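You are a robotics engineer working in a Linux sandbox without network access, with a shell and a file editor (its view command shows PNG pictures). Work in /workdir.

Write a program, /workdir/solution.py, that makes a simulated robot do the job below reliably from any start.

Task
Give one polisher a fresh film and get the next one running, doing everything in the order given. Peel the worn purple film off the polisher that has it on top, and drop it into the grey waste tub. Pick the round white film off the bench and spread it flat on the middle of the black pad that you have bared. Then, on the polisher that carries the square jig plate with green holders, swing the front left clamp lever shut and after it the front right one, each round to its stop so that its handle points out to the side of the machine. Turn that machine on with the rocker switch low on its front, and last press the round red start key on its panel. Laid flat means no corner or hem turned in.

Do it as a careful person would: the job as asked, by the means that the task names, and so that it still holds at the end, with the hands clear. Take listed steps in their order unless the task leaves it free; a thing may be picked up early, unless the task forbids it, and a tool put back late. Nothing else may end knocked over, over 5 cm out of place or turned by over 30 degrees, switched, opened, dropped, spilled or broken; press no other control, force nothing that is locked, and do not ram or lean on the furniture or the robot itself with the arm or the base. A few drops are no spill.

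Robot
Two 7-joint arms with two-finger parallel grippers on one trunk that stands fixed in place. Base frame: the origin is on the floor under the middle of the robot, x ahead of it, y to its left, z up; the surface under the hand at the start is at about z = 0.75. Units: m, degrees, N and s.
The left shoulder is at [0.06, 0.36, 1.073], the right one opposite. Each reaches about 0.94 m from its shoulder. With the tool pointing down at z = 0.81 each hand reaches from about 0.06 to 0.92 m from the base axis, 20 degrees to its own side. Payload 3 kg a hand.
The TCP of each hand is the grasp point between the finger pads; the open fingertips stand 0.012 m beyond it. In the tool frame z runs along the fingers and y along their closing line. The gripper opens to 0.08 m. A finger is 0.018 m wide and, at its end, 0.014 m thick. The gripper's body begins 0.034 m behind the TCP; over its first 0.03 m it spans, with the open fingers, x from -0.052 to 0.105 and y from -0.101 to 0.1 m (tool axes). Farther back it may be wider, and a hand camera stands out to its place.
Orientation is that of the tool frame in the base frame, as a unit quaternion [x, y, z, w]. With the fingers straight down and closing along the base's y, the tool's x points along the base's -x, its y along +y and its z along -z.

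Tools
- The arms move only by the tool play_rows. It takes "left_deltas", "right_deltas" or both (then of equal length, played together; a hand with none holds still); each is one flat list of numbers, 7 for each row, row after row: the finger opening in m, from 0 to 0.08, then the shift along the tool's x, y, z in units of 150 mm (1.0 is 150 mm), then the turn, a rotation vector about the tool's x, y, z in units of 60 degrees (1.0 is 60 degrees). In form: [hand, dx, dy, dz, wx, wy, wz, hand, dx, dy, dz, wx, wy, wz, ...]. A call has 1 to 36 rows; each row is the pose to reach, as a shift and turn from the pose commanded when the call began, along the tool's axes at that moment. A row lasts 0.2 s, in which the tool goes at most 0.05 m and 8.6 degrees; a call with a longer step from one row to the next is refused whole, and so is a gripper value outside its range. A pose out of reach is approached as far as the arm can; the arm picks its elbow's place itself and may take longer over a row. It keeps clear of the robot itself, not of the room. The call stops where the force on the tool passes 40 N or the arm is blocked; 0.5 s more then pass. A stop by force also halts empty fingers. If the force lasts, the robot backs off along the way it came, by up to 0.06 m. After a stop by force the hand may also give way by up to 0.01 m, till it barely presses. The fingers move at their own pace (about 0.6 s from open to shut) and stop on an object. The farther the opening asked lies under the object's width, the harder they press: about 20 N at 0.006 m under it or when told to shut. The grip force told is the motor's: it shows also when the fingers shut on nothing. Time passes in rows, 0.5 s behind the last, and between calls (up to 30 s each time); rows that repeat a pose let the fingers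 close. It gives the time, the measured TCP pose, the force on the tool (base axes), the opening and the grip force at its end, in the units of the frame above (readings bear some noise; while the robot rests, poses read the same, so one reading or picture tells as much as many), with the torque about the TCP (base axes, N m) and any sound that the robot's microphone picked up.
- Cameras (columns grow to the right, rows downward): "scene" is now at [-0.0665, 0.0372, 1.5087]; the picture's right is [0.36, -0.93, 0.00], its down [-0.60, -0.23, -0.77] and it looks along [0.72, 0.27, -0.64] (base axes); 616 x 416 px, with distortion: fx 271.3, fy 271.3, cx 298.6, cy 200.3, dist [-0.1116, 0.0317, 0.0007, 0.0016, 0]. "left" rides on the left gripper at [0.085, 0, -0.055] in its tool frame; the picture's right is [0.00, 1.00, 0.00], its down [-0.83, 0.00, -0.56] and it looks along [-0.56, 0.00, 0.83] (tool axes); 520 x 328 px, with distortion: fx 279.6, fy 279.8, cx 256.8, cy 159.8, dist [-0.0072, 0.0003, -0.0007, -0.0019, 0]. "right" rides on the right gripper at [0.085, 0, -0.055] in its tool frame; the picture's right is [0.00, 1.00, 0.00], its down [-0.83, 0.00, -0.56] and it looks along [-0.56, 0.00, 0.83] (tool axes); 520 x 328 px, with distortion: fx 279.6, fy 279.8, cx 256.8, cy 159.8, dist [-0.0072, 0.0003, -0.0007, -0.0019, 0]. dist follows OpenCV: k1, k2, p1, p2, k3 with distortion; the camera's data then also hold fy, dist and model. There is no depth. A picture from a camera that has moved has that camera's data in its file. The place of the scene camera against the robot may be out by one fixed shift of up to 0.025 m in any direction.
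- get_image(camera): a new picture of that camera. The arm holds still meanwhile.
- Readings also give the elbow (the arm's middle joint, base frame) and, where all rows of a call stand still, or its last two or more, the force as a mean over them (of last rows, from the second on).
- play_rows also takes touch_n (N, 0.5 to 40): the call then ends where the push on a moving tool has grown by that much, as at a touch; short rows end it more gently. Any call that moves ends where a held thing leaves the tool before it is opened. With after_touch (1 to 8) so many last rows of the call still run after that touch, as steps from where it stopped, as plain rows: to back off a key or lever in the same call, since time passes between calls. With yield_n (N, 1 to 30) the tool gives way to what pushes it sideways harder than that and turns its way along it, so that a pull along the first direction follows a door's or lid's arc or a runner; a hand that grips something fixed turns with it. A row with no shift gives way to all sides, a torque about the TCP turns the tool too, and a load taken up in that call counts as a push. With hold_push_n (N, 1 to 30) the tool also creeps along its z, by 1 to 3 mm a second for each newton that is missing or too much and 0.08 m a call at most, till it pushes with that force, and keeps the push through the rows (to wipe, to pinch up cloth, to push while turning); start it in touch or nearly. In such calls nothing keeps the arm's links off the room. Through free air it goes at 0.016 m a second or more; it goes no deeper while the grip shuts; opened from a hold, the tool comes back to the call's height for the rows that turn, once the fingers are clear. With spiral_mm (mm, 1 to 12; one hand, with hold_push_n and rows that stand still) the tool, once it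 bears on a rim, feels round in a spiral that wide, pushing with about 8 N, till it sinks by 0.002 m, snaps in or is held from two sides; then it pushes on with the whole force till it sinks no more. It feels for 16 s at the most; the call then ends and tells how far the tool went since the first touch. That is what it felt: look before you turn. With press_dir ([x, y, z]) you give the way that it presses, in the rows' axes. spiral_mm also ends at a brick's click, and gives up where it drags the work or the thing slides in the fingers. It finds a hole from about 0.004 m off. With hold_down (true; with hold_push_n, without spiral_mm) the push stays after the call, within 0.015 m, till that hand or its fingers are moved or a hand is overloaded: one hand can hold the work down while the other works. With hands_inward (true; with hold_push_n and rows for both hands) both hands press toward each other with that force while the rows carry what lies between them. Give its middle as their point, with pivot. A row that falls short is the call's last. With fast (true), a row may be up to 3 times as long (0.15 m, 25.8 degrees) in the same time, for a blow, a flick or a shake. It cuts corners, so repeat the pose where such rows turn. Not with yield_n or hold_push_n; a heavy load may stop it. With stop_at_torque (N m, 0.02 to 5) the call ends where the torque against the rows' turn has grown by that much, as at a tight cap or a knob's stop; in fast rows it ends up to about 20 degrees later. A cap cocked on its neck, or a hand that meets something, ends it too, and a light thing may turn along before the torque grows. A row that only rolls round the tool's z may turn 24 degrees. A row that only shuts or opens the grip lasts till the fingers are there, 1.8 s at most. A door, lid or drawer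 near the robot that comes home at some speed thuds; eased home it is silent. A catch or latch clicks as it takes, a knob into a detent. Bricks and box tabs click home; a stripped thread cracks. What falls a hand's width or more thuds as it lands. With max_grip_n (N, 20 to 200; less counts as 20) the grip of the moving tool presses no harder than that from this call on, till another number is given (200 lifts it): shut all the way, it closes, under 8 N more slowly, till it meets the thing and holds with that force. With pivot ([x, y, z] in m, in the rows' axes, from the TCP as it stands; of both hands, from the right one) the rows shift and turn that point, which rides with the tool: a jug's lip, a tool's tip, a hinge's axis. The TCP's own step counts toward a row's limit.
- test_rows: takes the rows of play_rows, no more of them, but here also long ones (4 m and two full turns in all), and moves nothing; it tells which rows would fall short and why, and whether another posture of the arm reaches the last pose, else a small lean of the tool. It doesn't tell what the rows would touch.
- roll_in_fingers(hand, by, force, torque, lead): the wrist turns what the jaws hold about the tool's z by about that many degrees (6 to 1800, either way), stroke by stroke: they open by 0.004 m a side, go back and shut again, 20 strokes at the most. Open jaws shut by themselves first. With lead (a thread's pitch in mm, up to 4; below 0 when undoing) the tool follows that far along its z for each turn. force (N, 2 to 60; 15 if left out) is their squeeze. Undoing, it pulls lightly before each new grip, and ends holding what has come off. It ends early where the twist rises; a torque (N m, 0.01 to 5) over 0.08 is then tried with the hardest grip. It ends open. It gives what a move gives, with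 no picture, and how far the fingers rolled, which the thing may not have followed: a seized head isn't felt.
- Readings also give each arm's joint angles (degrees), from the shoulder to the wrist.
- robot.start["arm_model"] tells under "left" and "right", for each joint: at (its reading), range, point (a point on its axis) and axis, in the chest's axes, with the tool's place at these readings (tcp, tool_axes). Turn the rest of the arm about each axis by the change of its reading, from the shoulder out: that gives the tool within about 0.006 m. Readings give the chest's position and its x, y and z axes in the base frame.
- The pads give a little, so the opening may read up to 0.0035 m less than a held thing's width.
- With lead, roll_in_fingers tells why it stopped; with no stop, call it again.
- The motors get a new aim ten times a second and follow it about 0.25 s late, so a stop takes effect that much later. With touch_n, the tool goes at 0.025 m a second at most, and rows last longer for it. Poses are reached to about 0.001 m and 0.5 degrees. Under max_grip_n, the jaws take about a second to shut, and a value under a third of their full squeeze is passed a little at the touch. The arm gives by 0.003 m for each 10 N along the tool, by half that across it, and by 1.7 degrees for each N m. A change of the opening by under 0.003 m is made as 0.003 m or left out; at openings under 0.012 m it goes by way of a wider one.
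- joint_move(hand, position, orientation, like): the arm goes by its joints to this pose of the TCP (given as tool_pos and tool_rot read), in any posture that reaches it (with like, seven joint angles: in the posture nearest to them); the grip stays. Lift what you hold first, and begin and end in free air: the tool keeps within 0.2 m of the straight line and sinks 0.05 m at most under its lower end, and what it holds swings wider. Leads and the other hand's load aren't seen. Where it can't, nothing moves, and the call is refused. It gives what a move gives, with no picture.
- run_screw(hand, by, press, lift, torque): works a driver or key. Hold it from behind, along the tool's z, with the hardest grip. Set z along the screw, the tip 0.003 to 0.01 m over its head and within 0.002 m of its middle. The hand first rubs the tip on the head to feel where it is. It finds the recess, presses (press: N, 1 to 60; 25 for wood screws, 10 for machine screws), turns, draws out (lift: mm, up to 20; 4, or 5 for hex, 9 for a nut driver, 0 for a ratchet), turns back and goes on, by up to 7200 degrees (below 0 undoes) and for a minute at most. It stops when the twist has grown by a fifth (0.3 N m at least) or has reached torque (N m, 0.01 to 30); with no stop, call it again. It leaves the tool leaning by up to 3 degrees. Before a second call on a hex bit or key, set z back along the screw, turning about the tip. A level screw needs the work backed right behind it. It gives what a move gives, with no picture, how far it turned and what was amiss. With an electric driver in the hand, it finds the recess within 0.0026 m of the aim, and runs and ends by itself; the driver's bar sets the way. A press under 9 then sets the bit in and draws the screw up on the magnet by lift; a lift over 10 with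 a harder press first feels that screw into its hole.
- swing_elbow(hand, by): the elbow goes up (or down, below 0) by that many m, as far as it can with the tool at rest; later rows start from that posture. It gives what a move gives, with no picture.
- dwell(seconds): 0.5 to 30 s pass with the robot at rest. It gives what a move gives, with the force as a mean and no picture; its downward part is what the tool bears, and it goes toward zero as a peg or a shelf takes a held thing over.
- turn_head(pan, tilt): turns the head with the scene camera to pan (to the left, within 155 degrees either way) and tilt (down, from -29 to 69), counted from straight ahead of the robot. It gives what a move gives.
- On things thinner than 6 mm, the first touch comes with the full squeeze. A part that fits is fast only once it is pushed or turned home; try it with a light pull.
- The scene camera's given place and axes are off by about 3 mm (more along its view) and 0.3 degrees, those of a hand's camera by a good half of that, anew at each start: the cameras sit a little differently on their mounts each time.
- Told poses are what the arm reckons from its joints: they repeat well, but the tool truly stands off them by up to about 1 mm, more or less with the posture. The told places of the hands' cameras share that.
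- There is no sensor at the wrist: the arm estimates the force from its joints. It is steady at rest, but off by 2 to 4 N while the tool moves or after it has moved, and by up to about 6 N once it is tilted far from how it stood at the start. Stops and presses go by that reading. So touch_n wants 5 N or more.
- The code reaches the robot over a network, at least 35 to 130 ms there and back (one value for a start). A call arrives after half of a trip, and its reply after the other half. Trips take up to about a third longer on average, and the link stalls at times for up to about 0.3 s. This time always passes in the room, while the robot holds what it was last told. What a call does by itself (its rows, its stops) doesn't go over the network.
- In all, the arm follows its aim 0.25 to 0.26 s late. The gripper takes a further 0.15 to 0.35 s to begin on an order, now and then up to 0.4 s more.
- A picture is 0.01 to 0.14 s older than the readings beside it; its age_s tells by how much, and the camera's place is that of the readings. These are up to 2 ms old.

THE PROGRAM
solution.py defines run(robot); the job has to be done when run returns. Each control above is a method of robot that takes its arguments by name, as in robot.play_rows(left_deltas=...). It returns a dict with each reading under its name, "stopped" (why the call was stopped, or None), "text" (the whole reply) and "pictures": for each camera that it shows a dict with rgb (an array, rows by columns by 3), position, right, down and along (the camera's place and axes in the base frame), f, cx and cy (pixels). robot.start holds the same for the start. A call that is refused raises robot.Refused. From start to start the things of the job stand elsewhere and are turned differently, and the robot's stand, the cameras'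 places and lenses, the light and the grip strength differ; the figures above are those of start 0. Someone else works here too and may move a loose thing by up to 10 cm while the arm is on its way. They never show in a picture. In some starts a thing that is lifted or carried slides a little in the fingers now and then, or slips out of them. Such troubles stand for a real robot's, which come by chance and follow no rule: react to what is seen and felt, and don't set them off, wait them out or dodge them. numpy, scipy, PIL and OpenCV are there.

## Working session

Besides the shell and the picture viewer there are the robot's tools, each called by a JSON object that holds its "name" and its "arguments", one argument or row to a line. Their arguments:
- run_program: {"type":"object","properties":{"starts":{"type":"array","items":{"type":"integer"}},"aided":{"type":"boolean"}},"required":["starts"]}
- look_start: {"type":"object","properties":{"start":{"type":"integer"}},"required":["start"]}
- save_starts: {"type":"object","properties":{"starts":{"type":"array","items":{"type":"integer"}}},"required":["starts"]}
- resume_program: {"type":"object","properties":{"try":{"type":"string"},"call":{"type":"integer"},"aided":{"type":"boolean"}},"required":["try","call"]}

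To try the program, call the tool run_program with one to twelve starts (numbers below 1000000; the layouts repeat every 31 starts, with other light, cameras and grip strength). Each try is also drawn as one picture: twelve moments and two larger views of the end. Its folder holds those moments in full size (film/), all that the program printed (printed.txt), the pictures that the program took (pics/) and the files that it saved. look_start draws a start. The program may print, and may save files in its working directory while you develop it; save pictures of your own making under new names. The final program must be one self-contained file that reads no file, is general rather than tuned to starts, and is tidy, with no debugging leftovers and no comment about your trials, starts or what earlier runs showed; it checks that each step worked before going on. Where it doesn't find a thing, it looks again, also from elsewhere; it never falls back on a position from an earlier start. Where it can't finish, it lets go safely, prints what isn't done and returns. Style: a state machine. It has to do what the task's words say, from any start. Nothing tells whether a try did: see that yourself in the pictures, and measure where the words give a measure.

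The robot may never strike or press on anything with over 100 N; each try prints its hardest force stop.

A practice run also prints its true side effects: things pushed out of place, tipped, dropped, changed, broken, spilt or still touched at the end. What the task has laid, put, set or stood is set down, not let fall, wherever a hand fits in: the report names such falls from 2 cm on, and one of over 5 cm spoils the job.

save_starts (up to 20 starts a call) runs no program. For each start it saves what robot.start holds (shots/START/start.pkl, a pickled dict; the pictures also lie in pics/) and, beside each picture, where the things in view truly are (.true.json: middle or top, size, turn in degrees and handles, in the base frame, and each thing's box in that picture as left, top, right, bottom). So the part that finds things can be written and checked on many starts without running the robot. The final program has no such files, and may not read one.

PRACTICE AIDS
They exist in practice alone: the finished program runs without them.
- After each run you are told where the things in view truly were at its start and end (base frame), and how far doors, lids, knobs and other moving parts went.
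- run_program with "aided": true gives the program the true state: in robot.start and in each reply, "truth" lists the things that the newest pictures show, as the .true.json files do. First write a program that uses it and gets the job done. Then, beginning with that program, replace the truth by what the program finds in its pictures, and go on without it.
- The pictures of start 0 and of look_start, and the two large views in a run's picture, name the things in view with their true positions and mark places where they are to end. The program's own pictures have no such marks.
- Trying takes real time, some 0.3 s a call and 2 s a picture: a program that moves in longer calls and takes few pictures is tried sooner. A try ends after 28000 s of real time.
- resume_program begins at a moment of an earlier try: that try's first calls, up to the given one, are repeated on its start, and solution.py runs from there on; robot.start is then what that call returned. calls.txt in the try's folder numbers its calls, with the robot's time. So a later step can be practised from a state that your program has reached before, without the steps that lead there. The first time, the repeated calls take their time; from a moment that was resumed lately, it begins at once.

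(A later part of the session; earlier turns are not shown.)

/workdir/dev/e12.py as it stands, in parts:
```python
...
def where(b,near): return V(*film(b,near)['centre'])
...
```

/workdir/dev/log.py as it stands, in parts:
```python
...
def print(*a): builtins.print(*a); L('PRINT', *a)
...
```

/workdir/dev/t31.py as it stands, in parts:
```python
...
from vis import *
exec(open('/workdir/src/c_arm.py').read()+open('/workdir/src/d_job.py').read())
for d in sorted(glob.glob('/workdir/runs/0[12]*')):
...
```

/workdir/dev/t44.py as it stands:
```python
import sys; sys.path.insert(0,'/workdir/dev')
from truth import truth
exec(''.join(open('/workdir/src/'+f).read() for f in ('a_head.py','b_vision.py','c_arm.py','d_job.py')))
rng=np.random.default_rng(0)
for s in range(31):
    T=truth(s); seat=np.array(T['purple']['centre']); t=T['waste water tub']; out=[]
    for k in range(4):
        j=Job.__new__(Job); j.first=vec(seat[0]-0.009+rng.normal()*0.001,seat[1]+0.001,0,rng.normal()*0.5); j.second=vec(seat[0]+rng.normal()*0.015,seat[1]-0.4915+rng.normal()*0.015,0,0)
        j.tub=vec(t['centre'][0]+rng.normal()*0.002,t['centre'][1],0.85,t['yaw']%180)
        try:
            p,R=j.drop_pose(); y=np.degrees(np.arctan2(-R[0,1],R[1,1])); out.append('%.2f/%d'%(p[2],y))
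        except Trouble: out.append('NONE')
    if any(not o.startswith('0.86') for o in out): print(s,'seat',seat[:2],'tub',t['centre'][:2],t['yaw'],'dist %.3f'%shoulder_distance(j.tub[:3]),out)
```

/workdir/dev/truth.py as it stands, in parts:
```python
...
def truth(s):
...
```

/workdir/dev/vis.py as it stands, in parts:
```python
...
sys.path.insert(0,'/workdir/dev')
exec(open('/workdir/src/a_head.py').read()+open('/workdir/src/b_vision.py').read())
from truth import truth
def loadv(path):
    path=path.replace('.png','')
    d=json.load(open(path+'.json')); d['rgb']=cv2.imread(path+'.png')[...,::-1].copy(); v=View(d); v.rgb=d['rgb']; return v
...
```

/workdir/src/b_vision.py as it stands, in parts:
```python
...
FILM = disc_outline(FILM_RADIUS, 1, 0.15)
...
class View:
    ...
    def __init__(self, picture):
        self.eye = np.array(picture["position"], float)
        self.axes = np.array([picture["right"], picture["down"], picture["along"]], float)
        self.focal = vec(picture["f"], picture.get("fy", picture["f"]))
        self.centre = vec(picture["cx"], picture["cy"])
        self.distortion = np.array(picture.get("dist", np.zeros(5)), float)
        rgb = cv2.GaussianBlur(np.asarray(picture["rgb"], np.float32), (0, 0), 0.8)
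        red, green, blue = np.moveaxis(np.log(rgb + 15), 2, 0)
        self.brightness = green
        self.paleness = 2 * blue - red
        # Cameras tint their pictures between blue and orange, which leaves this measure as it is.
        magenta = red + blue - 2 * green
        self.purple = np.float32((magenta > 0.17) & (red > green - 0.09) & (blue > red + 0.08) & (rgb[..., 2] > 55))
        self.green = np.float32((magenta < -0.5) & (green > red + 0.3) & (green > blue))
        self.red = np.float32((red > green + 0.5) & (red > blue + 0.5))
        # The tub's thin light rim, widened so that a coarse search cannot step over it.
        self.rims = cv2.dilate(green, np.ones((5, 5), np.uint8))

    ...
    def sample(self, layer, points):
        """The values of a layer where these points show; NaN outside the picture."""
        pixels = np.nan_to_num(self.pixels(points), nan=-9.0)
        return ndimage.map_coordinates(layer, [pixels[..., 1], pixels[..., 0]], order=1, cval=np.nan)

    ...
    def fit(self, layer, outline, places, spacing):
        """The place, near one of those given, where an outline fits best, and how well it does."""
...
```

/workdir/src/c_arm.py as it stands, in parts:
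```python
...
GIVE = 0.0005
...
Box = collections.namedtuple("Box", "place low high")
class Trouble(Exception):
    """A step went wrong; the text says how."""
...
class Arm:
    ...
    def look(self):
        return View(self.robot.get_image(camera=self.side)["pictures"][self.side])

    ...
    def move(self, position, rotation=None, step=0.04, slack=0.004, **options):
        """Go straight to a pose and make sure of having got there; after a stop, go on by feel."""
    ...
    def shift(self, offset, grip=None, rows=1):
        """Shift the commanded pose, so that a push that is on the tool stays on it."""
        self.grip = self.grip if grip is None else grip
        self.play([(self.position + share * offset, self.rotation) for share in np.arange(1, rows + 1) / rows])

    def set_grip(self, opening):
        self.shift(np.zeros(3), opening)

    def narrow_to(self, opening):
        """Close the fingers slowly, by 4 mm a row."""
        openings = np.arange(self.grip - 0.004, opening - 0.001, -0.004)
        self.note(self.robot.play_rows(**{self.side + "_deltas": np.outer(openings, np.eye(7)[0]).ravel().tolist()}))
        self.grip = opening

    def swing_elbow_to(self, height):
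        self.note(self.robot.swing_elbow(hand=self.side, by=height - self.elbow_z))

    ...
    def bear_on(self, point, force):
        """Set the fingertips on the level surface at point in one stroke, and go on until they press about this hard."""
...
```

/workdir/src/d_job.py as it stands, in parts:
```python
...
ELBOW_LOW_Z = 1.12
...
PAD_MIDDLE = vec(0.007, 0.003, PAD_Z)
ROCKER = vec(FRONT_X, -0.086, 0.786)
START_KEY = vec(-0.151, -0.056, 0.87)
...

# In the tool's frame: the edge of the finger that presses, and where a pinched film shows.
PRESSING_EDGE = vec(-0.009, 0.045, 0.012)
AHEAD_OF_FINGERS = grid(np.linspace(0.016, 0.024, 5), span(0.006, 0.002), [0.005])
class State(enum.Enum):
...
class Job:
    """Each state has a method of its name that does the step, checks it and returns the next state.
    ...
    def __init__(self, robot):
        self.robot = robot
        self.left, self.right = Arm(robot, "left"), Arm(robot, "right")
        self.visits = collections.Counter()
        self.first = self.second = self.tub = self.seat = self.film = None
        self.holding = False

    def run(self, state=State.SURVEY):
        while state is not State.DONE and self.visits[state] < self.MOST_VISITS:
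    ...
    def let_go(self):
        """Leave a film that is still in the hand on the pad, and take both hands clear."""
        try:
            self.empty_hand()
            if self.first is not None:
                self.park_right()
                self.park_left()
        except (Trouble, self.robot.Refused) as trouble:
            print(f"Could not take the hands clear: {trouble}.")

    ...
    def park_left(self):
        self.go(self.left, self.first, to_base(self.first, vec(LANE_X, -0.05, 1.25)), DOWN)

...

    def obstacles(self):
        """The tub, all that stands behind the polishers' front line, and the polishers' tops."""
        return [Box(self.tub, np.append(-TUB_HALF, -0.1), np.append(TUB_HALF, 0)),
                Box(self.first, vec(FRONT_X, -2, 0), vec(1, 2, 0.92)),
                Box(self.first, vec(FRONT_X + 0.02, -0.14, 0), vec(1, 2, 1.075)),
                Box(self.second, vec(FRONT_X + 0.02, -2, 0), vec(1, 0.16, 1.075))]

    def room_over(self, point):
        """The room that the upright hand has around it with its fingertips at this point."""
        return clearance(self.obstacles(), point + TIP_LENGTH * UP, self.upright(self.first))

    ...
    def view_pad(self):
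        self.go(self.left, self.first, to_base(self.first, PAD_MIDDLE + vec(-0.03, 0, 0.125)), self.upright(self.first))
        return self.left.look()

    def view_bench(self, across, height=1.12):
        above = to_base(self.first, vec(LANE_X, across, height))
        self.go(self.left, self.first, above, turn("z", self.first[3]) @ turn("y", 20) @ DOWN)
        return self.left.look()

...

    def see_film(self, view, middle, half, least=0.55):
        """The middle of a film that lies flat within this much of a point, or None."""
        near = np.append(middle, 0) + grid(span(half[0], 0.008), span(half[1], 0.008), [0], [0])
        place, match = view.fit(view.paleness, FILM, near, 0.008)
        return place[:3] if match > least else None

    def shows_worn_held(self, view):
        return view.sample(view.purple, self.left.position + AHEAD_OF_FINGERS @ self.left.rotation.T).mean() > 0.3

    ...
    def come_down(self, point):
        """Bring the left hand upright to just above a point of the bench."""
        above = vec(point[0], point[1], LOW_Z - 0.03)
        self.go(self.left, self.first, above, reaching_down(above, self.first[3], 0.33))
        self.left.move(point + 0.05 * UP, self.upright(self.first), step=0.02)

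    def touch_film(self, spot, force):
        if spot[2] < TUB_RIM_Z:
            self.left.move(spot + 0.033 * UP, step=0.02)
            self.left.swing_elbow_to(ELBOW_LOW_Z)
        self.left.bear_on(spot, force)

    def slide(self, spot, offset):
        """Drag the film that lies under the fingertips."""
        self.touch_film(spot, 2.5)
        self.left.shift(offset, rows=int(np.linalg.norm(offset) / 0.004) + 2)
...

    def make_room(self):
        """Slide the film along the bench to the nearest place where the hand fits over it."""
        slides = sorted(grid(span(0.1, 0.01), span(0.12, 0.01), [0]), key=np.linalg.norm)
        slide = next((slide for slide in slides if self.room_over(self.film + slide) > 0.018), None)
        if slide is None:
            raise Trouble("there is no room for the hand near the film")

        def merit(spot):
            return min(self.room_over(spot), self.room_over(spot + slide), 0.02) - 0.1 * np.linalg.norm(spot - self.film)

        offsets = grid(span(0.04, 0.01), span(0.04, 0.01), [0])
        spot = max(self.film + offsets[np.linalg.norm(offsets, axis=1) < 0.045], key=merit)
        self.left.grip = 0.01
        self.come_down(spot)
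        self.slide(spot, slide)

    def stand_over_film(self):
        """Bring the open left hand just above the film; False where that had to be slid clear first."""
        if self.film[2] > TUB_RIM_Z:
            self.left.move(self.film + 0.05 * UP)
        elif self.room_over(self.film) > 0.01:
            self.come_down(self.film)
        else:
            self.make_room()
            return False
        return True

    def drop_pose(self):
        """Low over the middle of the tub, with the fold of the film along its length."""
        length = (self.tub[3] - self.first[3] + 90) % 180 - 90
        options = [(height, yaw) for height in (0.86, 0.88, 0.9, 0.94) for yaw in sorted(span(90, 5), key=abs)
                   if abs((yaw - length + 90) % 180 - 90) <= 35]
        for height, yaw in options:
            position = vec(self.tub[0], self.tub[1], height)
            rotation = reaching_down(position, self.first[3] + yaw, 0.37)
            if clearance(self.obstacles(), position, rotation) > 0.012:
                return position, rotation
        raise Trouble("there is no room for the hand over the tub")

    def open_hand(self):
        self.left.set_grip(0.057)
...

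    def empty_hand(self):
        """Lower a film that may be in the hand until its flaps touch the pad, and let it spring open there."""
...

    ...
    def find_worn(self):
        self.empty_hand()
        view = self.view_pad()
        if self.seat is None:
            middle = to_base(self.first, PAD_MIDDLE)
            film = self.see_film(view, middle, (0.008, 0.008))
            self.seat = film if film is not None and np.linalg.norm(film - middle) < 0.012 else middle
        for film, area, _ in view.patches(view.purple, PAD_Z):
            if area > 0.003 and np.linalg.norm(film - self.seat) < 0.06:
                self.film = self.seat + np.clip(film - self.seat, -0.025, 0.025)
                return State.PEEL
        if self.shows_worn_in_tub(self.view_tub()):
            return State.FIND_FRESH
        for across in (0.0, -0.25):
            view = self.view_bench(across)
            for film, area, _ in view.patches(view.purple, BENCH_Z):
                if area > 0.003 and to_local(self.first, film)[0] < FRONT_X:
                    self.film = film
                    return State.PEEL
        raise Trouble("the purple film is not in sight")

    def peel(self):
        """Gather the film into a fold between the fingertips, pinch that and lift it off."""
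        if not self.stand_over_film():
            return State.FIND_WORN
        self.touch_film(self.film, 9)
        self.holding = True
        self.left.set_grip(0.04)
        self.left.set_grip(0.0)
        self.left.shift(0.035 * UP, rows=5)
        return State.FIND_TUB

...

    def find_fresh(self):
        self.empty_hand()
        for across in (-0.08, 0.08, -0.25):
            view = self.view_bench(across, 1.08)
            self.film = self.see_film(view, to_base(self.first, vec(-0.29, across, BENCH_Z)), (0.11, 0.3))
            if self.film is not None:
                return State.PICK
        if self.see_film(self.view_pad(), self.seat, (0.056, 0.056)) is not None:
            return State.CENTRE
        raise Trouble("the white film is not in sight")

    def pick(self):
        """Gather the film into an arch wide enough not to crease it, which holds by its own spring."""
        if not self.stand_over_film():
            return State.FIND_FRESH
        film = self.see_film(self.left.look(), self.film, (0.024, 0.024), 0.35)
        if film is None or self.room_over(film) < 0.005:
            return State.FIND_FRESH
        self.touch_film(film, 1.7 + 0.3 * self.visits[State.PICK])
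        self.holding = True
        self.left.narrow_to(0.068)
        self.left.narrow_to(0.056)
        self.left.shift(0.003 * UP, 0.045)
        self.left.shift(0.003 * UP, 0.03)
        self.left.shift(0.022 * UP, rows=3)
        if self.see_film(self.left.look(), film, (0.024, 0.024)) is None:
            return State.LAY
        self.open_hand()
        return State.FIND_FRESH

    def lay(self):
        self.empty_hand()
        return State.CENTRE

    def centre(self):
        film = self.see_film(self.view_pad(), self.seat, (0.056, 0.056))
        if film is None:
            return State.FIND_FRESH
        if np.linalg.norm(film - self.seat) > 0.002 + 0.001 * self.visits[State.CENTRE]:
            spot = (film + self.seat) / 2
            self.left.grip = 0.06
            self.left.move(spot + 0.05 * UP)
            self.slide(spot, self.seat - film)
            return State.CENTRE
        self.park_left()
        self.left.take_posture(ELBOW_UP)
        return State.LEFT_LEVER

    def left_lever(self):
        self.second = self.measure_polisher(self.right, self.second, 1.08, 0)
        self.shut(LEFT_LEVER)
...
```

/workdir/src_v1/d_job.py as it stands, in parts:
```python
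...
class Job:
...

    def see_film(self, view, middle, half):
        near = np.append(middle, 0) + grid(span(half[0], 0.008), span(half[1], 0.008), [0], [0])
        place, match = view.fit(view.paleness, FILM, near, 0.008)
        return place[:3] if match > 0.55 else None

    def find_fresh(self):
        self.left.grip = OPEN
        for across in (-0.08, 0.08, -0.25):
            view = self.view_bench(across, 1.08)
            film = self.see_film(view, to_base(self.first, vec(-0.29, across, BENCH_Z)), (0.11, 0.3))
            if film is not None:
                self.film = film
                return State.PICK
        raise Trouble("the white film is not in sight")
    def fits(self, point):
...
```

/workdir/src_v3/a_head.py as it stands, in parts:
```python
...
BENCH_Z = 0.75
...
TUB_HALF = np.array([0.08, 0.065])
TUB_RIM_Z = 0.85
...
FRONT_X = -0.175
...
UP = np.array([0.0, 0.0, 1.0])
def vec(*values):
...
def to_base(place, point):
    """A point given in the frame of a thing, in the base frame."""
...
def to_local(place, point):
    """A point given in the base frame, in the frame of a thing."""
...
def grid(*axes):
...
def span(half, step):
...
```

```bash
cd /workdir; python3 - <<'E'
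p='src/d_job.py'; s=open(p).read()
old=s[s.index("    def obstacles(self):"):s.index("    def room_over(self, point):")]
s=s.replace(old,'''    def obstacles(self):
        """The tub, all that stands behind the polishers' front line, and the polishers' tops."""
        second = to_local(self.first, self.second[:3])[1]
        return [Box(self.tub, np.append(-TUB_HALF, -0.1), np.append(TUB_HALF, 0)),
                Box(self.first, vec(FRONT_X, -2, 0), vec(1, 2, 0.92)),
                Box(self.first, vec(FRONT_X + 0.02, -0.14, 0), vec(1, 2, 1.075)),
                Box(self.first, vec(FRONT_X + 0.02, -2, 0), vec(1, second + 0.16, 1.075))]

''')
old=s[s.index("        length = (self.tub[3] - self.first[3] + 90)"):s.index("            position = vec(self.tub[0], self.tub[1], height)")]
s=s.replace(old,'''        yaws = sorted(span(90, 5), key=abs)
        for askew, height, yaw in itertools.product((35, 50, 90), (0.86, 0.88, 0.9, 0.94), yaws):
            if abs((self.first[3] + yaw - self.tub[3] + 90) % 180 - 90) > askew:
                continue
''')
open(p,'w').write(s)
E
python3 dev/t44.py; cat > dev/t45.py <<'E'
from vis import *
import glob, re
exec(''.join(open('/workdir/src/'+f).read() for f in ('c_arm.py','d_job.py')))
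# held check on the pictures that follow a peel
vals=[]
for d in sorted(glob.glob('/workdir/runs/03[03]_start*')):
    pics=sorted(p for p in glob.glob(d+'/pics/*left.png') if '/000_' not in p); k=0; state=None; gap=None
    for l in open(d+'/log.txt'):
        if l.startswith('STATE'): state=l.split()[1]
        m=re.search(r' l n.* g ([0-9.]+) ',l)
        if m: gap=float(m.group(1))
        if 'image left' in l:
            f=pics[k]; k+=1
            if state in('find_tub','dump') and gap<0.01:
                v=loadv(f); cam=np.array([[0,1,0],[-0.83,0,-0.56],[-0.56,0,0.83]]); R=v.axes.T@cam; pos=v.eye-R@vec(0.085,0,-0.055)
                vals.append((gap,round(float(v.sample(v.purple,pos+AHEAD_OF_FINGERS@R.T).mean()),2)))
print(sorted(vals))
E
cd dev; python3 t45.py
```

```text
0 seat [0.762 0.419] tub [0.478, 0.047] 105.0 dist 0.524 ['0.90/-40', '0.90/-44', '0.90/-44', '0.90/-40']
3 seat [0.712 0.369] tub [0.427, 0.15] -90.0 dist 0.426 ['0.90/-55', '0.90/55', '0.90/55', '0.90/-55']
8 seat [0.612 0.419] tub [0.325, 0.145] 77.0 dist 0.341 ['0.94/44', '0.94/45', '0.94/44', '0.94/44']
10 seat [0.762 0.469] tub [0.475, 0.176] -78.0 dist 0.460 ['0.90/-45', '0.90/-44', '0.86/-43', '0.90/-45']
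15 seat [0.762 0.469] tub [0.481, 0.157] -91.0 dist 0.469 ['0.90/55', '0.90/54', '0.90/-60', '0.90/-60']
16 seat [0.712 0.419] tub [0.421, 0.194] 93.0 dist 0.394 ['0.90/-55', '0.90/-54', '0.90/-55', '0.90/-54']
22 seat [0.562 0.469] tub [0.265, 0.184] -104.0 dist 0.271 ['0.94/45', '0.94/-68', '0.94/44', '0.94/-68']
23 seat [0.762 0.469] tub [0.461, 0.249] 89.0 dist 0.417 ['0.90/54', '0.86/54', '0.90/54', '0.86/54']
24 seat [0.612 0.419] tub [0.325, 0.164] -92.0 dist 0.330 ['0.94/55', '0.94/54', '0.94/55', '0.94/54']
25 seat [0.712 0.419] tub [0.431, 0.134] -96.0 dist 0.434 ['0.90/50', '0.90/49', '0.90/50', '0.90/50']
[(0.0, 0.0), (0.0, 0.0), (0.0004, 0.0), (0.0015, 1.0), (0.0015, 1.0), (0.0015, 1.0), (0.0015, 1.0), (0.0015, 1.0), (0.0015, 1.0), (0.0015, 1.0), (0.0016, 0.86), (0.0016, 1.0), (0.0016, 1.0), (0.0016, 1.0), (0.0016, 1.0), (0.0016, 1.0), (0.0016, 1.0), (0.0016, 1.0), (0.0016, 1.0), (0.0016, 1.0), (0.0016, 1.0), (0.0017, 0.98), (0.0017, 1.0), (0.0017, 1.0), (0.0017, 1.0), (0.0017, 1.0), (0.0017, 1.0), (0.0018, 0.8), (0.0018, 0.8), (0.0018, 0.8), (0.0018, 0.82), (0.0018, 0.82), (0.0018, 0.82), (0.0018, 0.86), (0.0018, 0.91), (0.0018, 0.98), (0.0018, 1.0), (0.0019, 0.98), (0.0019, 1.0), (0.0019, 1.0), (0.0019, 1.0), (0.0028, 1.0)]
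```

```bash
cd /workdir; python3 - <<'E'
p='src/b_vision.py'; s=open(p).read()
s=s.replace("        self.paleness = 2 * blue - red\n","")
s=s.replace("        # The tub's thin light rim","        self.paleness = np.where(self.purple, np.nan, 2 * blue - red)\n        # The tub's thin light rim")
open(p,'w').write(s)

p='src/d_job.py'; s=open(p).read()
def between(a,b): return s[s.index(a):s.index(b)]
s=s.replace(between("    def see_film(self","    def shows_worn_held"),'''    def see_film(self, view, middle, half):
        """The best round outline within this much of a point of the bench or the pad, and how well it fits."""
        near = np.append(middle, 0) + grid(span(half[0], 0.008), span(half[1], 0.008), [0], [0])
        place, match = view.fit(view.brightness if middle[2] > TUB_RIM_Z else view.paleness, FILM, near, 0.008)
        return place[:3], match

    def see_on_pad(self, view):
        """The middle of a light film of any shape on the black pad, or None where that is bare."""
        points = self.seat + PAD_SPOTS
        light = view.sample(view.brightness, points) > np.log(125)
        return points[light].mean(axis=0) if light.mean() > 0.15 else None

''')
s=s.replace('''ROCKER = vec(''','''PAD_SPOTS = np.array([spot for spot in grid(span(0.072, 0.002), span(0.072, 0.002), [0]) if spot @ spot < 0.072 ** 2])
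ROCKER = vec(''',1)
s=s.replace('''            film = self.see_film(view, middle, (0.008, 0.008))
            self.seat = film if film is not None and np.linalg.norm(film - middle) < 0.012 else middle
''','''            film, match = self.see_film(view, middle, (0.008, 0.008))
            self.seat = film if match > ROUND and np.linalg.norm(film - middle) < 0.012 else middle
''')
s=s.replace('''# In the tool's frame''','''# How well an outline has to fit: a film in plain sight, and one that is dented or lost in glare.
ROUND = 0.55
FAINT = 0.35

# In the tool's frame''',1)
s=s.replace("        self.touch_film(self.film, 9)\n","        self.touch_film(self.film, min(7 + 3 * self.visits[State.PEEL], 19))\n")
s=s.replace(between("    def find_fresh(self):","    def lay(self):"),'''    def find_fresh(self):
        self.empty_hand()
        best = FAINT
        for across, height in ((-0.08, 1.08), (0.08, 1.08), (-0.25, 1.08), (0.0, 0.96)):
            view = self.view_bench(across, height)
            film, match = self.see_film(view, to_base(self.first, vec(-0.29, across, BENCH_Z)), (0.11, 0.3))
            if match > best:
                self.film, best = film, match
            if best > ROUND:
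                return State.PICK
        if self.see_on_pad(self.view_pad()) is not None:
            return State.CENTRE
        if best > FAINT:
            return State.PICK
        raise Trouble("the white film is not in sight")

    def pick(self):
        """Gather the film into an arch wide enough not to crease it, which holds by its own spring."""
        if not self.stand_over_film():
            return State.FIND_FRESH
        film, match = self.see_film(self.left.look(), self.film, (0.024, 0.024))
        if match < FAINT or self.room_over(film) < 0.005:
            return State.FIND_FRESH
        force = min(3 + self.visits[State.PICK], 8)
        self.left.grip = 0.072
        self.touch_film(film, force)
        self.holding = True
        self.left.narrow_to(0.064)
        self.left.shift((force - 2) * GIVE * UP)
        self.left.narrow_to(0.052)
        self.left.shift(0.003 * UP, 0.042)
        self.left.shift(0.003 * UP, 0.03)
        self.left.shift(0.022 * UP, rows=3)
        if self.see_film(self.left.look(), film, (0.024, 0.024))[1] < ROUND:
            return State.LAY
        self.open_hand()
        raise Trouble("the film stayed on the bench")

''')
s=s.replace(between("    def centre(self):","        self.park_left()\n        self.left.take_posture"),'''    def centre(self):
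        view, visit = self.view_pad(), self.visits[State.CENTRE]
        film, match = self.see_film(view, self.seat, (0.056, 0.056))
        if match < ROUND:
            film = self.see_on_pad(view)
        if film is None:
            return State.FIND_FRESH
        off = np.linalg.norm(film - self.seat)
        if match < ROUND and off < 0.02 and self.smoothings < 2:
            self.smooth(film)
            return State.CENTRE
        if off > 0.001 + 0.002 * visit:
            self.left.grip = 0.06
            self.slide((film + self.seat) / 2, self.seat - film)
            return State.CENTRE
''')
s=s.replace('''        if spot[2] < TUB_RIM_Z:
            self.left.move(spot + 0.033 * UP, step=0.02)
            self.left.swing_elbow_to(ELBOW_LOW_Z)
        self.left.bear_on(spot, force)
''','''        if spot[2] < TUB_RIM_Z:
            self.left.move(spot + 0.033 * UP, step=0.02)
            self.left.swing_elbow_to(ELBOW_LOW_Z)
        else:
            self.left.move(spot + 0.05 * UP)
        self.left.bear_on(spot, force)
''')
s=s.replace('''    def make_room(self):''','''    def smooth(self, spot):
        """Press on a crumpled film and draw it out to both sides."""
        self.smoothings += 1
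        self.left.grip = 0.014
        self.touch_film(spot, 10)
        self.left.set_grip(0.04)
        self.left.set_grip(0.06)
        self.left.shift(0.04 * UP, rows=4)

    def make_room(self):''')
s=s.replace(between("    def stand_over_film(self):","    def drop_pose(self):"),'''    def stand_over_film(self):
        """Bring the left hand just above a film on the bench; False where that had to be slid clear first."""
        if self.room_over(self.film) < 0.01:
            self.make_room()
            return False
        self.come_down(self.film)
        return True

''')
s=s.replace('''        if not self.stand_over_film():
            return State.FIND_WORN
''','''        if self.film[2] < TUB_RIM_Z and not self.stand_over_film():
            return State.FIND_WORN
''')
s=s.replace("        self.holding = False\n\n    def run(","        self.holding, self.smoothings = False, 0\n\n    def run(")
open(p,'w').write(s)
E
cat > dev/t46.py <<'E'
from vis import *
import glob, re
exec(''.join(open('/workdir/src/'+f).read() for f in ('c_arm.py','d_job.py')))
for d in sorted(glob.glob('/workdir/runs/03[03]_start*'))+['/workdir/runs/034_start95','/workdir/runs/039_start219']:
    s=int(d.split('start')[1]); seat=np.array(truth(s%31)['purple']['centre']); j=Job.__new__(Job); j.seat=seat; out=[]
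    for f in sorted(glob.glob(d+'/pics/*left.png')):
        v=loadv(f)
        if np.linalg.norm(v.eye-(seat+vec(-0.117,0.003,0.18)))>0.01: continue
        p,m=j.see_film(v,seat,(0.056,0.056)); c=j.see_on_pad(v); b=np.exp(v.sample(v.brightness,seat+PAD_SPOTS))-15
        out.append('m%.2f %s c%s q%s'%(m,((p-seat)[:2]*1e3).round().astype(int),None if c is None else ((c-seat)[:2]*1e3).round().astype(int),np.percentile(b,[50,90]).astype(int)))
    print(d[14:],' | '.join(out))
E
cd dev; python3 t46.py | cut -c1-260
```

```text
030_start42 m0.99 [0 0] c[3 1] q[127 142] | m0.18 [-44  33] cNone q[67 85] | m0.99 [ 1 -2] c[ 2 -1] q[196 211]
030_start44 m1.00 [ 2 -1] cNone q[ 99 110] | m0.40 [-2 -2] cNone q[43 55] | m0.84 [  4 -10] c[ 4 -9] q[175 184] | m0.91 [ 2 -2] c[ 3 -2] q[163 172]
030_start47 m1.00 [ 1 -3] c[7 0] q[113 127] | m1.00 [3 0] c[4 1] q[220 230]
030_start51 m0.99 [1 1] c[7 6] q[111 125] | m0.81 [1 8] c[ 6 11] q[114 129] | m1.00 [ -2 -10] c[-2 -9] q[201 213] | m1.00 [0 1] c[1 2] q[213 226]
030_start54 m1.00 [0 0] c[7 1] q[120 134] | m1.00 [-3 -3] c[-2 -3] q[215 225] | m1.00 [0 0] c[0 0] q[213 223]
030_start59 m1.00 [-1  1] c[3 2] q[122 137] | m1.00 [-1  3] c[0 3] q[216 225]
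033_start104 m0.99 [-3  0] c[3 2] q[114 128] | m1.00 [-4 -4] c[-3 -3] q[205 215] | m1.00 [-2 -1] c[-2  0] q[209 218]
033_start105 m0.99 [ 2 -2] c[8 0] q[123 138] | m1.00 [4 0] c[4 1] q[223 236]
033_start106 m0.99 [-1  2] c[2 2] q[139 157] | m1.00 [-5  3] c[-4  3] q[232 252] | m1.00 [-1  2] c[0 2] q[222 238]
033_start113 m1.00 [-1  1] c[4 2] q[120 135] | m1.00 [-2  0] c[-2  1] q[197 206]
033_start115 m0.98 [-3  1] c[2 8] q[108 123] | m0.96 [-3  2] cNone q[ 90 102] | m0.98 [-3  1] c[ 2 10] q[106 120]
033_start95 m0.99 [0 1] c[6 2] q[119 132] | m0.21 [-35  50] cNone q[66 85] | m0.34 [ 37 -16] c[ 4 -6] q[205 245]
033_start98 m0.99 [-1  0] c[5 1] q[120 135] | m1.00 [-3 -1] c[-2 -1] q[199 208]
033_start99 m0.98 [ 0 -4] c[6 4] q[107 121] | m1.00 [ 7 -3] c[ 7 -1] q[203 212] | m1.00 [ 0 -4] c[ 1 -3] q[194 204]
034_start95 m0.39 [-5 -4] c[ 4 -6] q[183 221] | m0.76 [ -3 -12] c[ 3 -9] q[200 217] | m0.77 [  0 -10] c[ 4 -8] q[196 222] | m0.75 [29  8] c[19  6] q[203 220] | m0.67 [38 41] c[21 24] q[ 67 216]
039_start219 m1.00 [-1  3] c[2 3] q[170 188]
```

```bash
cd /workdir; ls; ls runs | tail -5; wc -l src/*; cat dev/build.sh; cat dev/brief.sh; cat dev/log.py
```

```text
__pycache__
dev
pics
runs
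shots
solution.py
src
src_v1
src_v2
src_v3
start0
039_start107
039_start108
039_start219
039_start221
039_start95
   58 src/a_head.py
  125 src/b_vision.py
  136 src/c_arm.py
  493 src/d_job.py
    2 src/e_run.py
  814 total
#!/bin/bash
# build.sh [extra files]: the program, with development files behind it if given
cd /workdir; cat src/a_head.py src/b_vision.py src/c_arm.py src/d_job.py src/e_run.py "$@" > solution.py; python3 -m py_compile solution.py && python3 -c "exec(open('/workdir/solution.py').read().replace(\"open('log.txt', 'w')\",\"open('/dev/null','w')\"))" && echo built
#!/bin/bash
# brief.sh RUN: states, troubles and the last film readings of each try of a run
for d in $(ls -d /workdir/runs/$1_start* | sort -V); do
  echo "== $(basename $d): $(grep '^STATE' $d/log.txt | awk '{printf "%s ", $2}' | sed 's/survey find_worn /s /; s/left_lever right_lever switch_on start/LRSK/') $(grep '^STATE' $d/log.txt | tail -1 | awk '{print $3}')"
  grep '^PRINT\|passed its\|blocked' $d/log.txt | grep -v 'The job is done' | cut -c1-170
  sed -n '/STATE centre/,/STATE left_lever/p' $d/log.txt | grep -o 'film \[.*' | sed -n '1p;$p' | tr '\n' ' '; echo
done

# ---- development wrapper
import builtins
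_log = open('log.txt', 'w')
def L(*a): builtins.print(*a, file=_log, flush=True)
def print(*a): builtins.print(*a); L('PRINT', *a)
np.set_printoptions(precision=4, suppress=True, linewidth=220)
TR = {}
class Spy:
    def __init__(s, robot): s.r = robot; s.n = 0; s.Refused = robot.Refused; s.start = robot.start; s.take(robot.start); s.verbose = True
    def take(s, rep):
        if 'clock' in rep: s.last = rep
        if rep.get('truth'): TR['now'] = rep['truth']
        for t in rep.get('truth') or []: TR.setdefault('first', {}).setdefault((t['name'], round(t.get('centre', t.get('top'))[2], 1), round(t.get('centre', t.get('top'))[1] / 0.5 - 0.4)), t)
    def __getattr__(s, name):
        def call(**kw):
            rep = getattr(s.r, name)(**kw); s.n += 1; s.take(rep)
            if name == 'play_rows' and s.verbose:
                h = 'left' if 'left_deltas' in kw else 'right'
                heard = rep['text'][rep['text'].find('heard'):][:30].split('\n')[0] if 'heard' in rep['text'] else ''
                L('  %3d %s n%-2d' % (s.n, h[0], len(kw[h + '_deltas']) // 7), rep[h + '_tool_pos'], 'F', rep[h + '_ft_force'], 'g', rep[h + '_finger_gap'], 'q', [int(x) for x in rep[h + '_joint angles']],
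                  'SHORT' if any('out of reach' in k for k in rep) else '', ('STOP ' + rep['stopped'][:70]) if rep['stopped'] else '', heard, films(rep, h))
            elif name in ('swing_elbow', 'joint_move'): L('  %3d' % s.n, name, kw.get('by', ''), 'q', [int(x) for x in rep[kw['hand'] + '_joint angles']], rep[kw['hand'] + '_elbow'], rep['stopped'] or '')
            elif name == 'get_image': L('  %3d image' % s.n, kw['camera'])
            return rep
        return call
def films(rep, h):
    c = [t for t in rep.get('truth') or [] if t['name'] == 'polishing film']
    if not c or h != 'left': return ''
    t = min(c, key=lambda t: np.linalg.norm(np.array(t['centre']) - rep['left_tool_pos']))
    return 'film %s top %.3f c %s o %.2f' % (t['centre'], t['top_z'], [round((x[2] - t['centre'][2]) * 1e3) for x in t['own_corners']], t['lies_open'])
_fit = View.fit
def fit(self, layer, outline, places, spacing):
    p, m = _fit(self, layer, outline, places, spacing)
    kind = 'FILM' if outline is FILM else 'TUB' if outline is TUB else 'PANEL'
    name = {'FILM': 'polishing film', 'TUB': 'waste water tub', 'PANEL': 'start key'}[kind]
    c = [t for t in TR.get('now', []) if t['name'] == name]; err = ''
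    if c:
        q = to_base(p, vec(-0.151, -0.0545, 0.87)) if kind == 'PANEL' else p[:3]
        t = min(c, key=lambda t: np.linalg.norm(np.array(t['centre']) - q))
        if np.linalg.norm(q - t['centre']) < 0.3: err = 'err %s' % ((q - t['centre'])[:2] * 1e3).round(1) + (' yaw %.1f' % ((p[3] - t['yaw'] + 90) % 180 - 90) if kind == 'TUB' else '')
    L('  FIT', kind, p, 'match %.2f' % m, err)
    return p, m
View.fit = fit
def _wrap(name):
    f = getattr(Job, name)
    def g(self):
        L('STATE', name, 't=%.0f' % self.robot.last['clock']); r = f(self)
        return r
    setattr(Job, name, g)
for _s in State:
    if hasattr(Job, _s.name.lower()): _wrap(_s.name.lower())
def run(robot):
    Job(Spy(robot)).run()
```

```bash
cd /workdir; cat src/a_head.py src/b_vision.py
```

```text
"""Change the film on one polisher, then clamp, switch on and start the one with the jig.

The job is a state machine (class Job). Every place is measured in the pictures of the
run itself; the constants below are the sizes of the things and of the hand, in metres.
A thing's place is (x, y, z, yaw in degrees). A polisher's frame lies on the floor under
its middle, with x pointing away from its panel.
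"""
import collections
import enum
import itertools

import cv2
import numpy as np
from scipy import ndimage
from scipy.spatial.transform import Rotation

BENCH_Z = 0.75
FILM_RADIUS = 0.0635
TUB_HALF = np.array([0.08, 0.065])
TUB_RIM_Z = 0.85

PAD_Z = 1.019
JIG_Z = 1.038
FRONT_X = -0.175
PANEL_MIDDLE = np.array([-0.1388, -0.001, 0.8936])
PANEL_HALF = np.array([0.078, 0.0445])
PANEL_UP = np.array([0.426, 0.0, 0.905])

UP = np.array([0.0, 0.0, 1.0])


def vec(*values):
    return np.array(values, float)


def turn(axis, degrees):
    return Rotation.from_euler(axis, degrees, degrees=True).as_matrix()


def to_base(place, point):
    """A point given in the frame of a thing, in the base frame."""
    return place[:3] + np.asarray(point, float) @ turn("z", place[3]).T


def to_local(place, point):
    """A point given in the base frame, in the frame of a thing."""
    return (np.asarray(point, float) - place[:3]) @ turn("z", place[3])


def grid(*axes):
    return np.array(list(itertools.product(*axes)), float)


def span(half, step):
    count = int(round(half / step))
    return np.arange(-count, count + 1) * step


# ---------------------------------------------------------------- seeing

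Outline = collections.namedtuple("Outline", "points normals tangents polarity contrast turns")


def disc_outline(radius, polarity, contrast):
    angles = np.linspace(0, 2 * np.pi, 48, endpoint=False)
    normals = np.stack([np.cos(angles), np.sin(angles), 0 * angles], axis=1)
    return Outline(radius * normals, normals, np.cross(UP, normals), polarity, contrast, False)


def rectangle_outline(middle, axes, half, polarity, contrast):
    points, normals, tangents = [], [], []
    for (across, along), side, share in itertools.product([(0, 1), (1, 0)], (-1, 1), np.linspace(-0.8, 0.8, 10)):
        points.append(middle + side * half[across] * axes[across] + share * half[along] * axes[along])
        normals.append(side * axes[across])
        tangents.append(axes[along])
    return Outline(np.array(points), np.array(normals), np.array(tangents), polarity, contrast, True)


FILM = disc_outline(FILM_RADIUS, 1, 0.15)
TUB = rectangle_outline(np.zeros(3), np.eye(3), TUB_HALF - 0.006, -1, 0.15)
PANEL = rectangle_outline(PANEL_MIDDLE, [vec(0, 1, 0), PANEL_UP], PANEL_HALF, 1, 0.4)


class View:
    """One picture with its camera."""

    def __init__(self, picture):
        self.eye = np.array(picture["position"], float)
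        self.axes = np.array([picture["right"], picture["down"], picture["along"]], float)
        self.focal = vec(picture["f"], picture.get("fy", picture["f"]))
        self.centre = vec(picture["cx"], picture["cy"])
        self.distortion = np.array(picture.get("dist", np.zeros(5)), float)
        rgb = cv2.GaussianBlur(np.asarray(picture["rgb"], np.float32), (0, 0), 0.8)
        red, green, blue = np.moveaxis(np.log(rgb + 15), 2, 0)
        self.brightness = green
        # Cameras tint their pictures between blue and orange, which leaves this measure as it is.
        magenta = red + blue - 2 * green
        self.purple = np.float32((magenta > 0.17) & (red > green - 0.09) & (blue > red + 0.08) & (rgb[..., 2] > 55))
        self.green = np.float32((magenta < -0.5) & (green > red + 0.3) & (green > blue))
        self.red = np.float32((red > green + 0.5) & (red > blue + 0.5))
        self.paleness = np.where(self.purple, np.nan, 2 * blue - red)
        # The tub's thin light rim, widened so that a coarse search cannot step over it.
        self.rims = cv2.dilate(green, np.ones((5, 5), np.uint8))

    def pixels(self, points):
        local = (np.asarray(points, float) - self.eye) @ self.axes.T
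        depth = np.where(local[..., 2] > 0.01, local[..., 2], np.nan)
        x, y = local[..., 0] / depth, local[..., 1] / depth
        k1, k2, p1, p2, k3 = self.distortion
        r2 = x * x + y * y
        radial = 1 + r2 * (k1 + r2 * (k2 + r2 * k3))
        u = x * radial + 2 * p1 * x * y + p2 * (r2 + 2 * x * x)
        v = y * radial + p1 * (r2 + 2 * y * y) + 2 * p2 * x * y
        return np.stack([u, v], axis=-1) * self.focal + self.centre

    def on_level(self, pixels, z):
        """Where the rays through these pixels meet the level z."""
        matrix = np.array([[self.focal[0], 0, self.centre[0]], [0, self.focal[1], self.centre[1]], [0, 0, 1]])
        flat = cv2.undistortPoints(np.asarray(pixels, float).reshape(-1, 1, 2), matrix, self.distortion)
        rays = np.insert(flat.reshape(-1, 2), 2, 1, axis=1) @ self.axes
        return self.eye + rays * (z - self.eye[2]) / np.minimum(rays[:, 2:], -1e-3)

    def sample(self, layer, points):
        """The values of a layer where these points show; NaN outside the picture."""
        pixels = np.nan_to_num(self.pixels(points), nan=-9.0)
        return ndimage.map_coordinates(layer, [pixels[..., 1], pixels[..., 0]], order=1, cval=np.nan)

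    def patches(self, mask, z, join=1):
        """(middle, area, width) of each patch of a mask, taken to lie at the level z."""
        count, labels = cv2.connectedComponents(cv2.dilate(mask.astype(np.uint8), np.ones((join, join), np.uint8)))
        found = []
        for label in np.flatnonzero(np.bincount(labels[mask > 0], minlength=count) >= 25):
            rows, columns = np.nonzero((labels == label) & (mask > 0))
            points = self.on_level(np.stack([columns, rows], axis=1), z)
            depth = (points - self.eye) @ self.axes[2]
            areas = depth ** 3 / (self.focal.prod() * (self.eye[2] - z))
            found.append((areas @ points / areas.sum(), areas.sum(), np.ptp(points[:, :2], axis=0).max()))
        return sorted(found, key=lambda patch: -patch[1])

    def match(self, layer, outline, places, reach):
        """For each place, the share of an outline along which the layer steps the right way."""
        cos, sin = np.cos(np.radians(places[:, 3:])), np.sin(np.radians(places[:, 3:]))
        sides = []
        for side in (-reach, reach):
            x, y, z = (outline.points + side * outline.normals).T
            points = np.stack([cos * x - sin * y, sin * x + cos * y, 0 * cos + z], axis=-1) + places[:, None, :3]
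            sides.append(self.sample(layer, points))
        steps = np.nan_to_num(outline.polarity * (sides[0] - sides[1]))
        return np.tanh(steps / outline.contrast).mean(axis=1)

    def refine(self, layer, outline, place, reach):
        """One least-squares step that moves an outline onto the edges found within reach of it."""
        offsets = span(reach + 0.001, 0.0005)
        across = outline.points[:, None] + offsets[:, None] * outline.normals[:, None]
        profiles = self.sample(layer, to_base(place, across))
        slopes = np.nan_to_num(outline.polarity * (profiles[:, :-4] - profiles[:, 4:]))
        gaps = offsets[2:-2][np.argmax(slopes, axis=1)]
        trust = np.clip(slopes.max(axis=1) / outline.contrast, 0, 1)
        rotation = turn("z", place[3])
        points, normals = outline.points @ rotation.T, outline.normals @ rotation.T
        sideways = np.cross(outline.tangents @ rotation.T, place[:3] + points - self.eye)
        sideways /= (sideways * normals).sum(axis=1, keepdims=True)
        turning = (sideways * np.cross(UP, points)).sum(axis=1) * outline.turns
        design = np.column_stack([sideways[:, :2], turning * 10, np.ones(len(gaps))])
        change, damping = np.zeros(4), np.diag([0.05, 0.05, 0.05, 1.0])
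        for _ in range(6):
            weights = trust / (1 + ((gaps - design @ change) / (reach / 3)) ** 2)
            change = np.linalg.solve(design.T * weights @ design + damping, design.T * weights @ gaps)
        return place + vec(change[0], change[1], 0, np.degrees(change[2] * 10))

    def fit(self, layer, outline, places, spacing):
        """The place, near one of those given, where an outline fits best, and how well it does."""
        coarse = self.match(layer, outline, places, spacing)
        results = []
        for _ in range(4):
            place = places[np.argmax(coarse)]
            coarse[np.linalg.norm(places[:, :2] - place[:2], axis=1) < 1.5 * spacing] = -1
            for reach in (1.5 * spacing, spacing, 0.004, 0.003):
                place = self.refine(layer, outline, place, reach)
            results.append((place, self.match(layer, outline, place[None], 0.004)[0]))
        return max(results, key=lambda result: result[1])
```

```bash
cd /workdir; cat src/c_arm.py src/e_run.py
```

```text
# ---------------------------------------------------------------- moving

DOWN = np.diag([-1.0, 1.0, -1.0])
OPEN = 0.08
TIP_LENGTH = 0.0132
GIVE = 0.0005
LEFT_SHOULDER = vec(0.06, 0.36, 0)
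HAND_BODY = np.vstack([
    grid([-0.033, 0.033], span(0.102, 0.017), [-0.034, -0.07, -0.11]),
    grid([-0.052], [-0.03, 0.03], [-0.05, -0.11]),
    grid([0.06, 0.105], [-0.03, 0.03], [-0.045, -0.1]),
])

Box = collections.namedtuple("Box", "place low high")


class Trouble(Exception):
    """A step went wrong; the text says how."""


def clearance(boxes, position, rotation):
    """The least distance between the body of a hand at this pose and any of the boxes."""
    points = position + HAND_BODY @ rotation.T
    least = np.inf
    for box in boxes:
        local = to_local(box.place, points)
        beyond = np.maximum(box.low - local, local - box.high)
        distances = np.linalg.norm(np.maximum(beyond, 0), axis=1) + np.minimum(beyond.max(axis=1), 0)
        least = min(least, distances.min())
    return least


def shoulder_distance(point):
    return np.linalg.norm((point - LEFT_SHOULDER)[:2])


def reaching_down(point, yaw, upright_beyond):
    """The left tool pointing down, with the wrist leaning outward where the shoulder is near."""
    distance = shoulder_distance(point)
    lean = np.radians(np.clip((upright_beyond - distance) * 220, 0, 25))
    axis = np.cross(UP, point - LEFT_SHOULDER) / distance
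    return Rotation.from_rotvec(lean * axis).as_matrix() @ turn("z", yaw) @ DOWN


class Arm:
    """One arm with its gripper and its camera."""

    def __init__(self, robot, side):
        self.robot, self.side, self.grip, self.clicked = robot, side, OPEN, False
        self.note(robot.start)

    def note(self, reply):
        self.position = np.array(reply[self.side + "_tool_pos"], float)
        self.rotation = Rotation.from_quat(reply[self.side + "_tool_rot"]).as_matrix()
        self.push = reply[self.side + "_ft_force"][2]
        self.elbow_z = reply[self.side + "_elbow"][2]
        self.clicked |= "click" in reply["text"]
        return reply

    def look(self):
        return View(self.robot.get_image(camera=self.side)["pictures"][self.side])

    def play(self, poses, **options):
        deltas = []
        for position, rotation in poses:
            shift = self.rotation.T @ (position - self.position) / 0.15
            twist = Rotation.from_matrix(self.rotation.T @ rotation).as_rotvec(degrees=True) / 60
            deltas += [float(value) for value in (self.grip, *shift, *twist)]
        return self.note(self.robot.play_rows(**{self.side + "_deltas": deltas}, **options))

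    def follow(self, poses, step=0.04, **options):
        """Go through these poses in straight lines, until something stops the arm."""
        rows = [(self.position, self.rotation)]
        for position, rotation in poses:
            start, facing = rows[-1]
            twist = Rotation.from_matrix(facing.T @ rotation).as_rotvec()
            count = int(max(np.linalg.norm(position - start) / step, np.degrees(np.linalg.norm(twist)) / 7)) + 1
            for share in np.arange(1, count + 1) / count:
                rows.append((start + share * (position - start), facing @ Rotation.from_rotvec(share * twist).as_matrix()))
        rows.append(rows[-1])
        for first in range(1, len(rows), 36):
            reply = self.play(rows[first:first + 36], **options)
            if reply["stopped"]:
                break
        return reply

    def move(self, position, rotation=None, step=0.04, slack=0.004, **options):
        """Go straight to a pose and make sure of having got there; after a stop, go on by feel."""
        rotation = self.rotation if rotation is None else rotation
        for _ in range(4):
            stopped = self.follow([(position, rotation)], step, **options)["stopped"]
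            if stopped and "left the tool" not in stopped:
                if "touch_n" in options:
                    raise Trouble(f"the {self.side} hand met something on its way")
                options["touch_n"] = 15
            tilt = np.degrees(Rotation.from_matrix(self.rotation.T @ rotation).magnitude())
            if np.linalg.norm(self.position - position) < slack and tilt < 600 * slack:
                return
        raise Trouble(f"the {self.side} hand cannot reach {np.round(position, 3)}")

    def shift(self, offset, grip=None, rows=1):
        """Shift the commanded pose, so that a push that is on the tool stays on it."""
        self.grip = self.grip if grip is None else grip
        self.play([(self.position + share * offset, self.rotation) for share in np.arange(1, rows + 1) / rows])

        self.shift(np.zeros(3), opening)

    def narrow_to(self, opening):
        """Close the fingers slowly, by 4 mm a row."""
        openings = np.arange(self.grip - 0.004, opening - 0.001, -0.004)
        self.note(self.robot.play_rows(**{self.side + "_deltas": np.outer(openings, np.eye(7)[0]).ravel().tolist()}))
        self.grip = opening

    def swing_elbow_to(self, height):
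        self.note(self.robot.swing_elbow(hand=self.side, by=height - self.elbow_z))

    def take_posture(self, joints):
        """Hold this pose with the arm in the posture nearest to these joint angles."""
        orientation = Rotation.from_matrix(self.rotation).as_quat().tolist()
        self.note(self.robot.joint_move(hand=self.side, position=self.position.tolist(), orientation=orientation, like=joints))

    def bear_on(self, point, force):
        """Set the fingertips on the level surface at point in one stroke, and go on until they press about this hard."""
        touching = point + TIP_LENGTH * UP
        self.move(touching + 0.01 * UP, step=0.01, touch_n=15)
        free = self.push
        rows = [(touching + height * UP, self.rotation) for height in [0.007, 0.004, 0.001] + [-force * GIVE] * 3]
        for _ in range(10):
            reply = self.play(rows)
            if reply["stopped"] or reply[self.side + "_mean force"][2] - free > 0.8 * force:
                return
            rows = [(self.position - 0.001 * UP, self.rotation)] * 3
        raise Trouble("the fingertips found nothing to bear on")


def run(robot):
    Job(robot).run()
```

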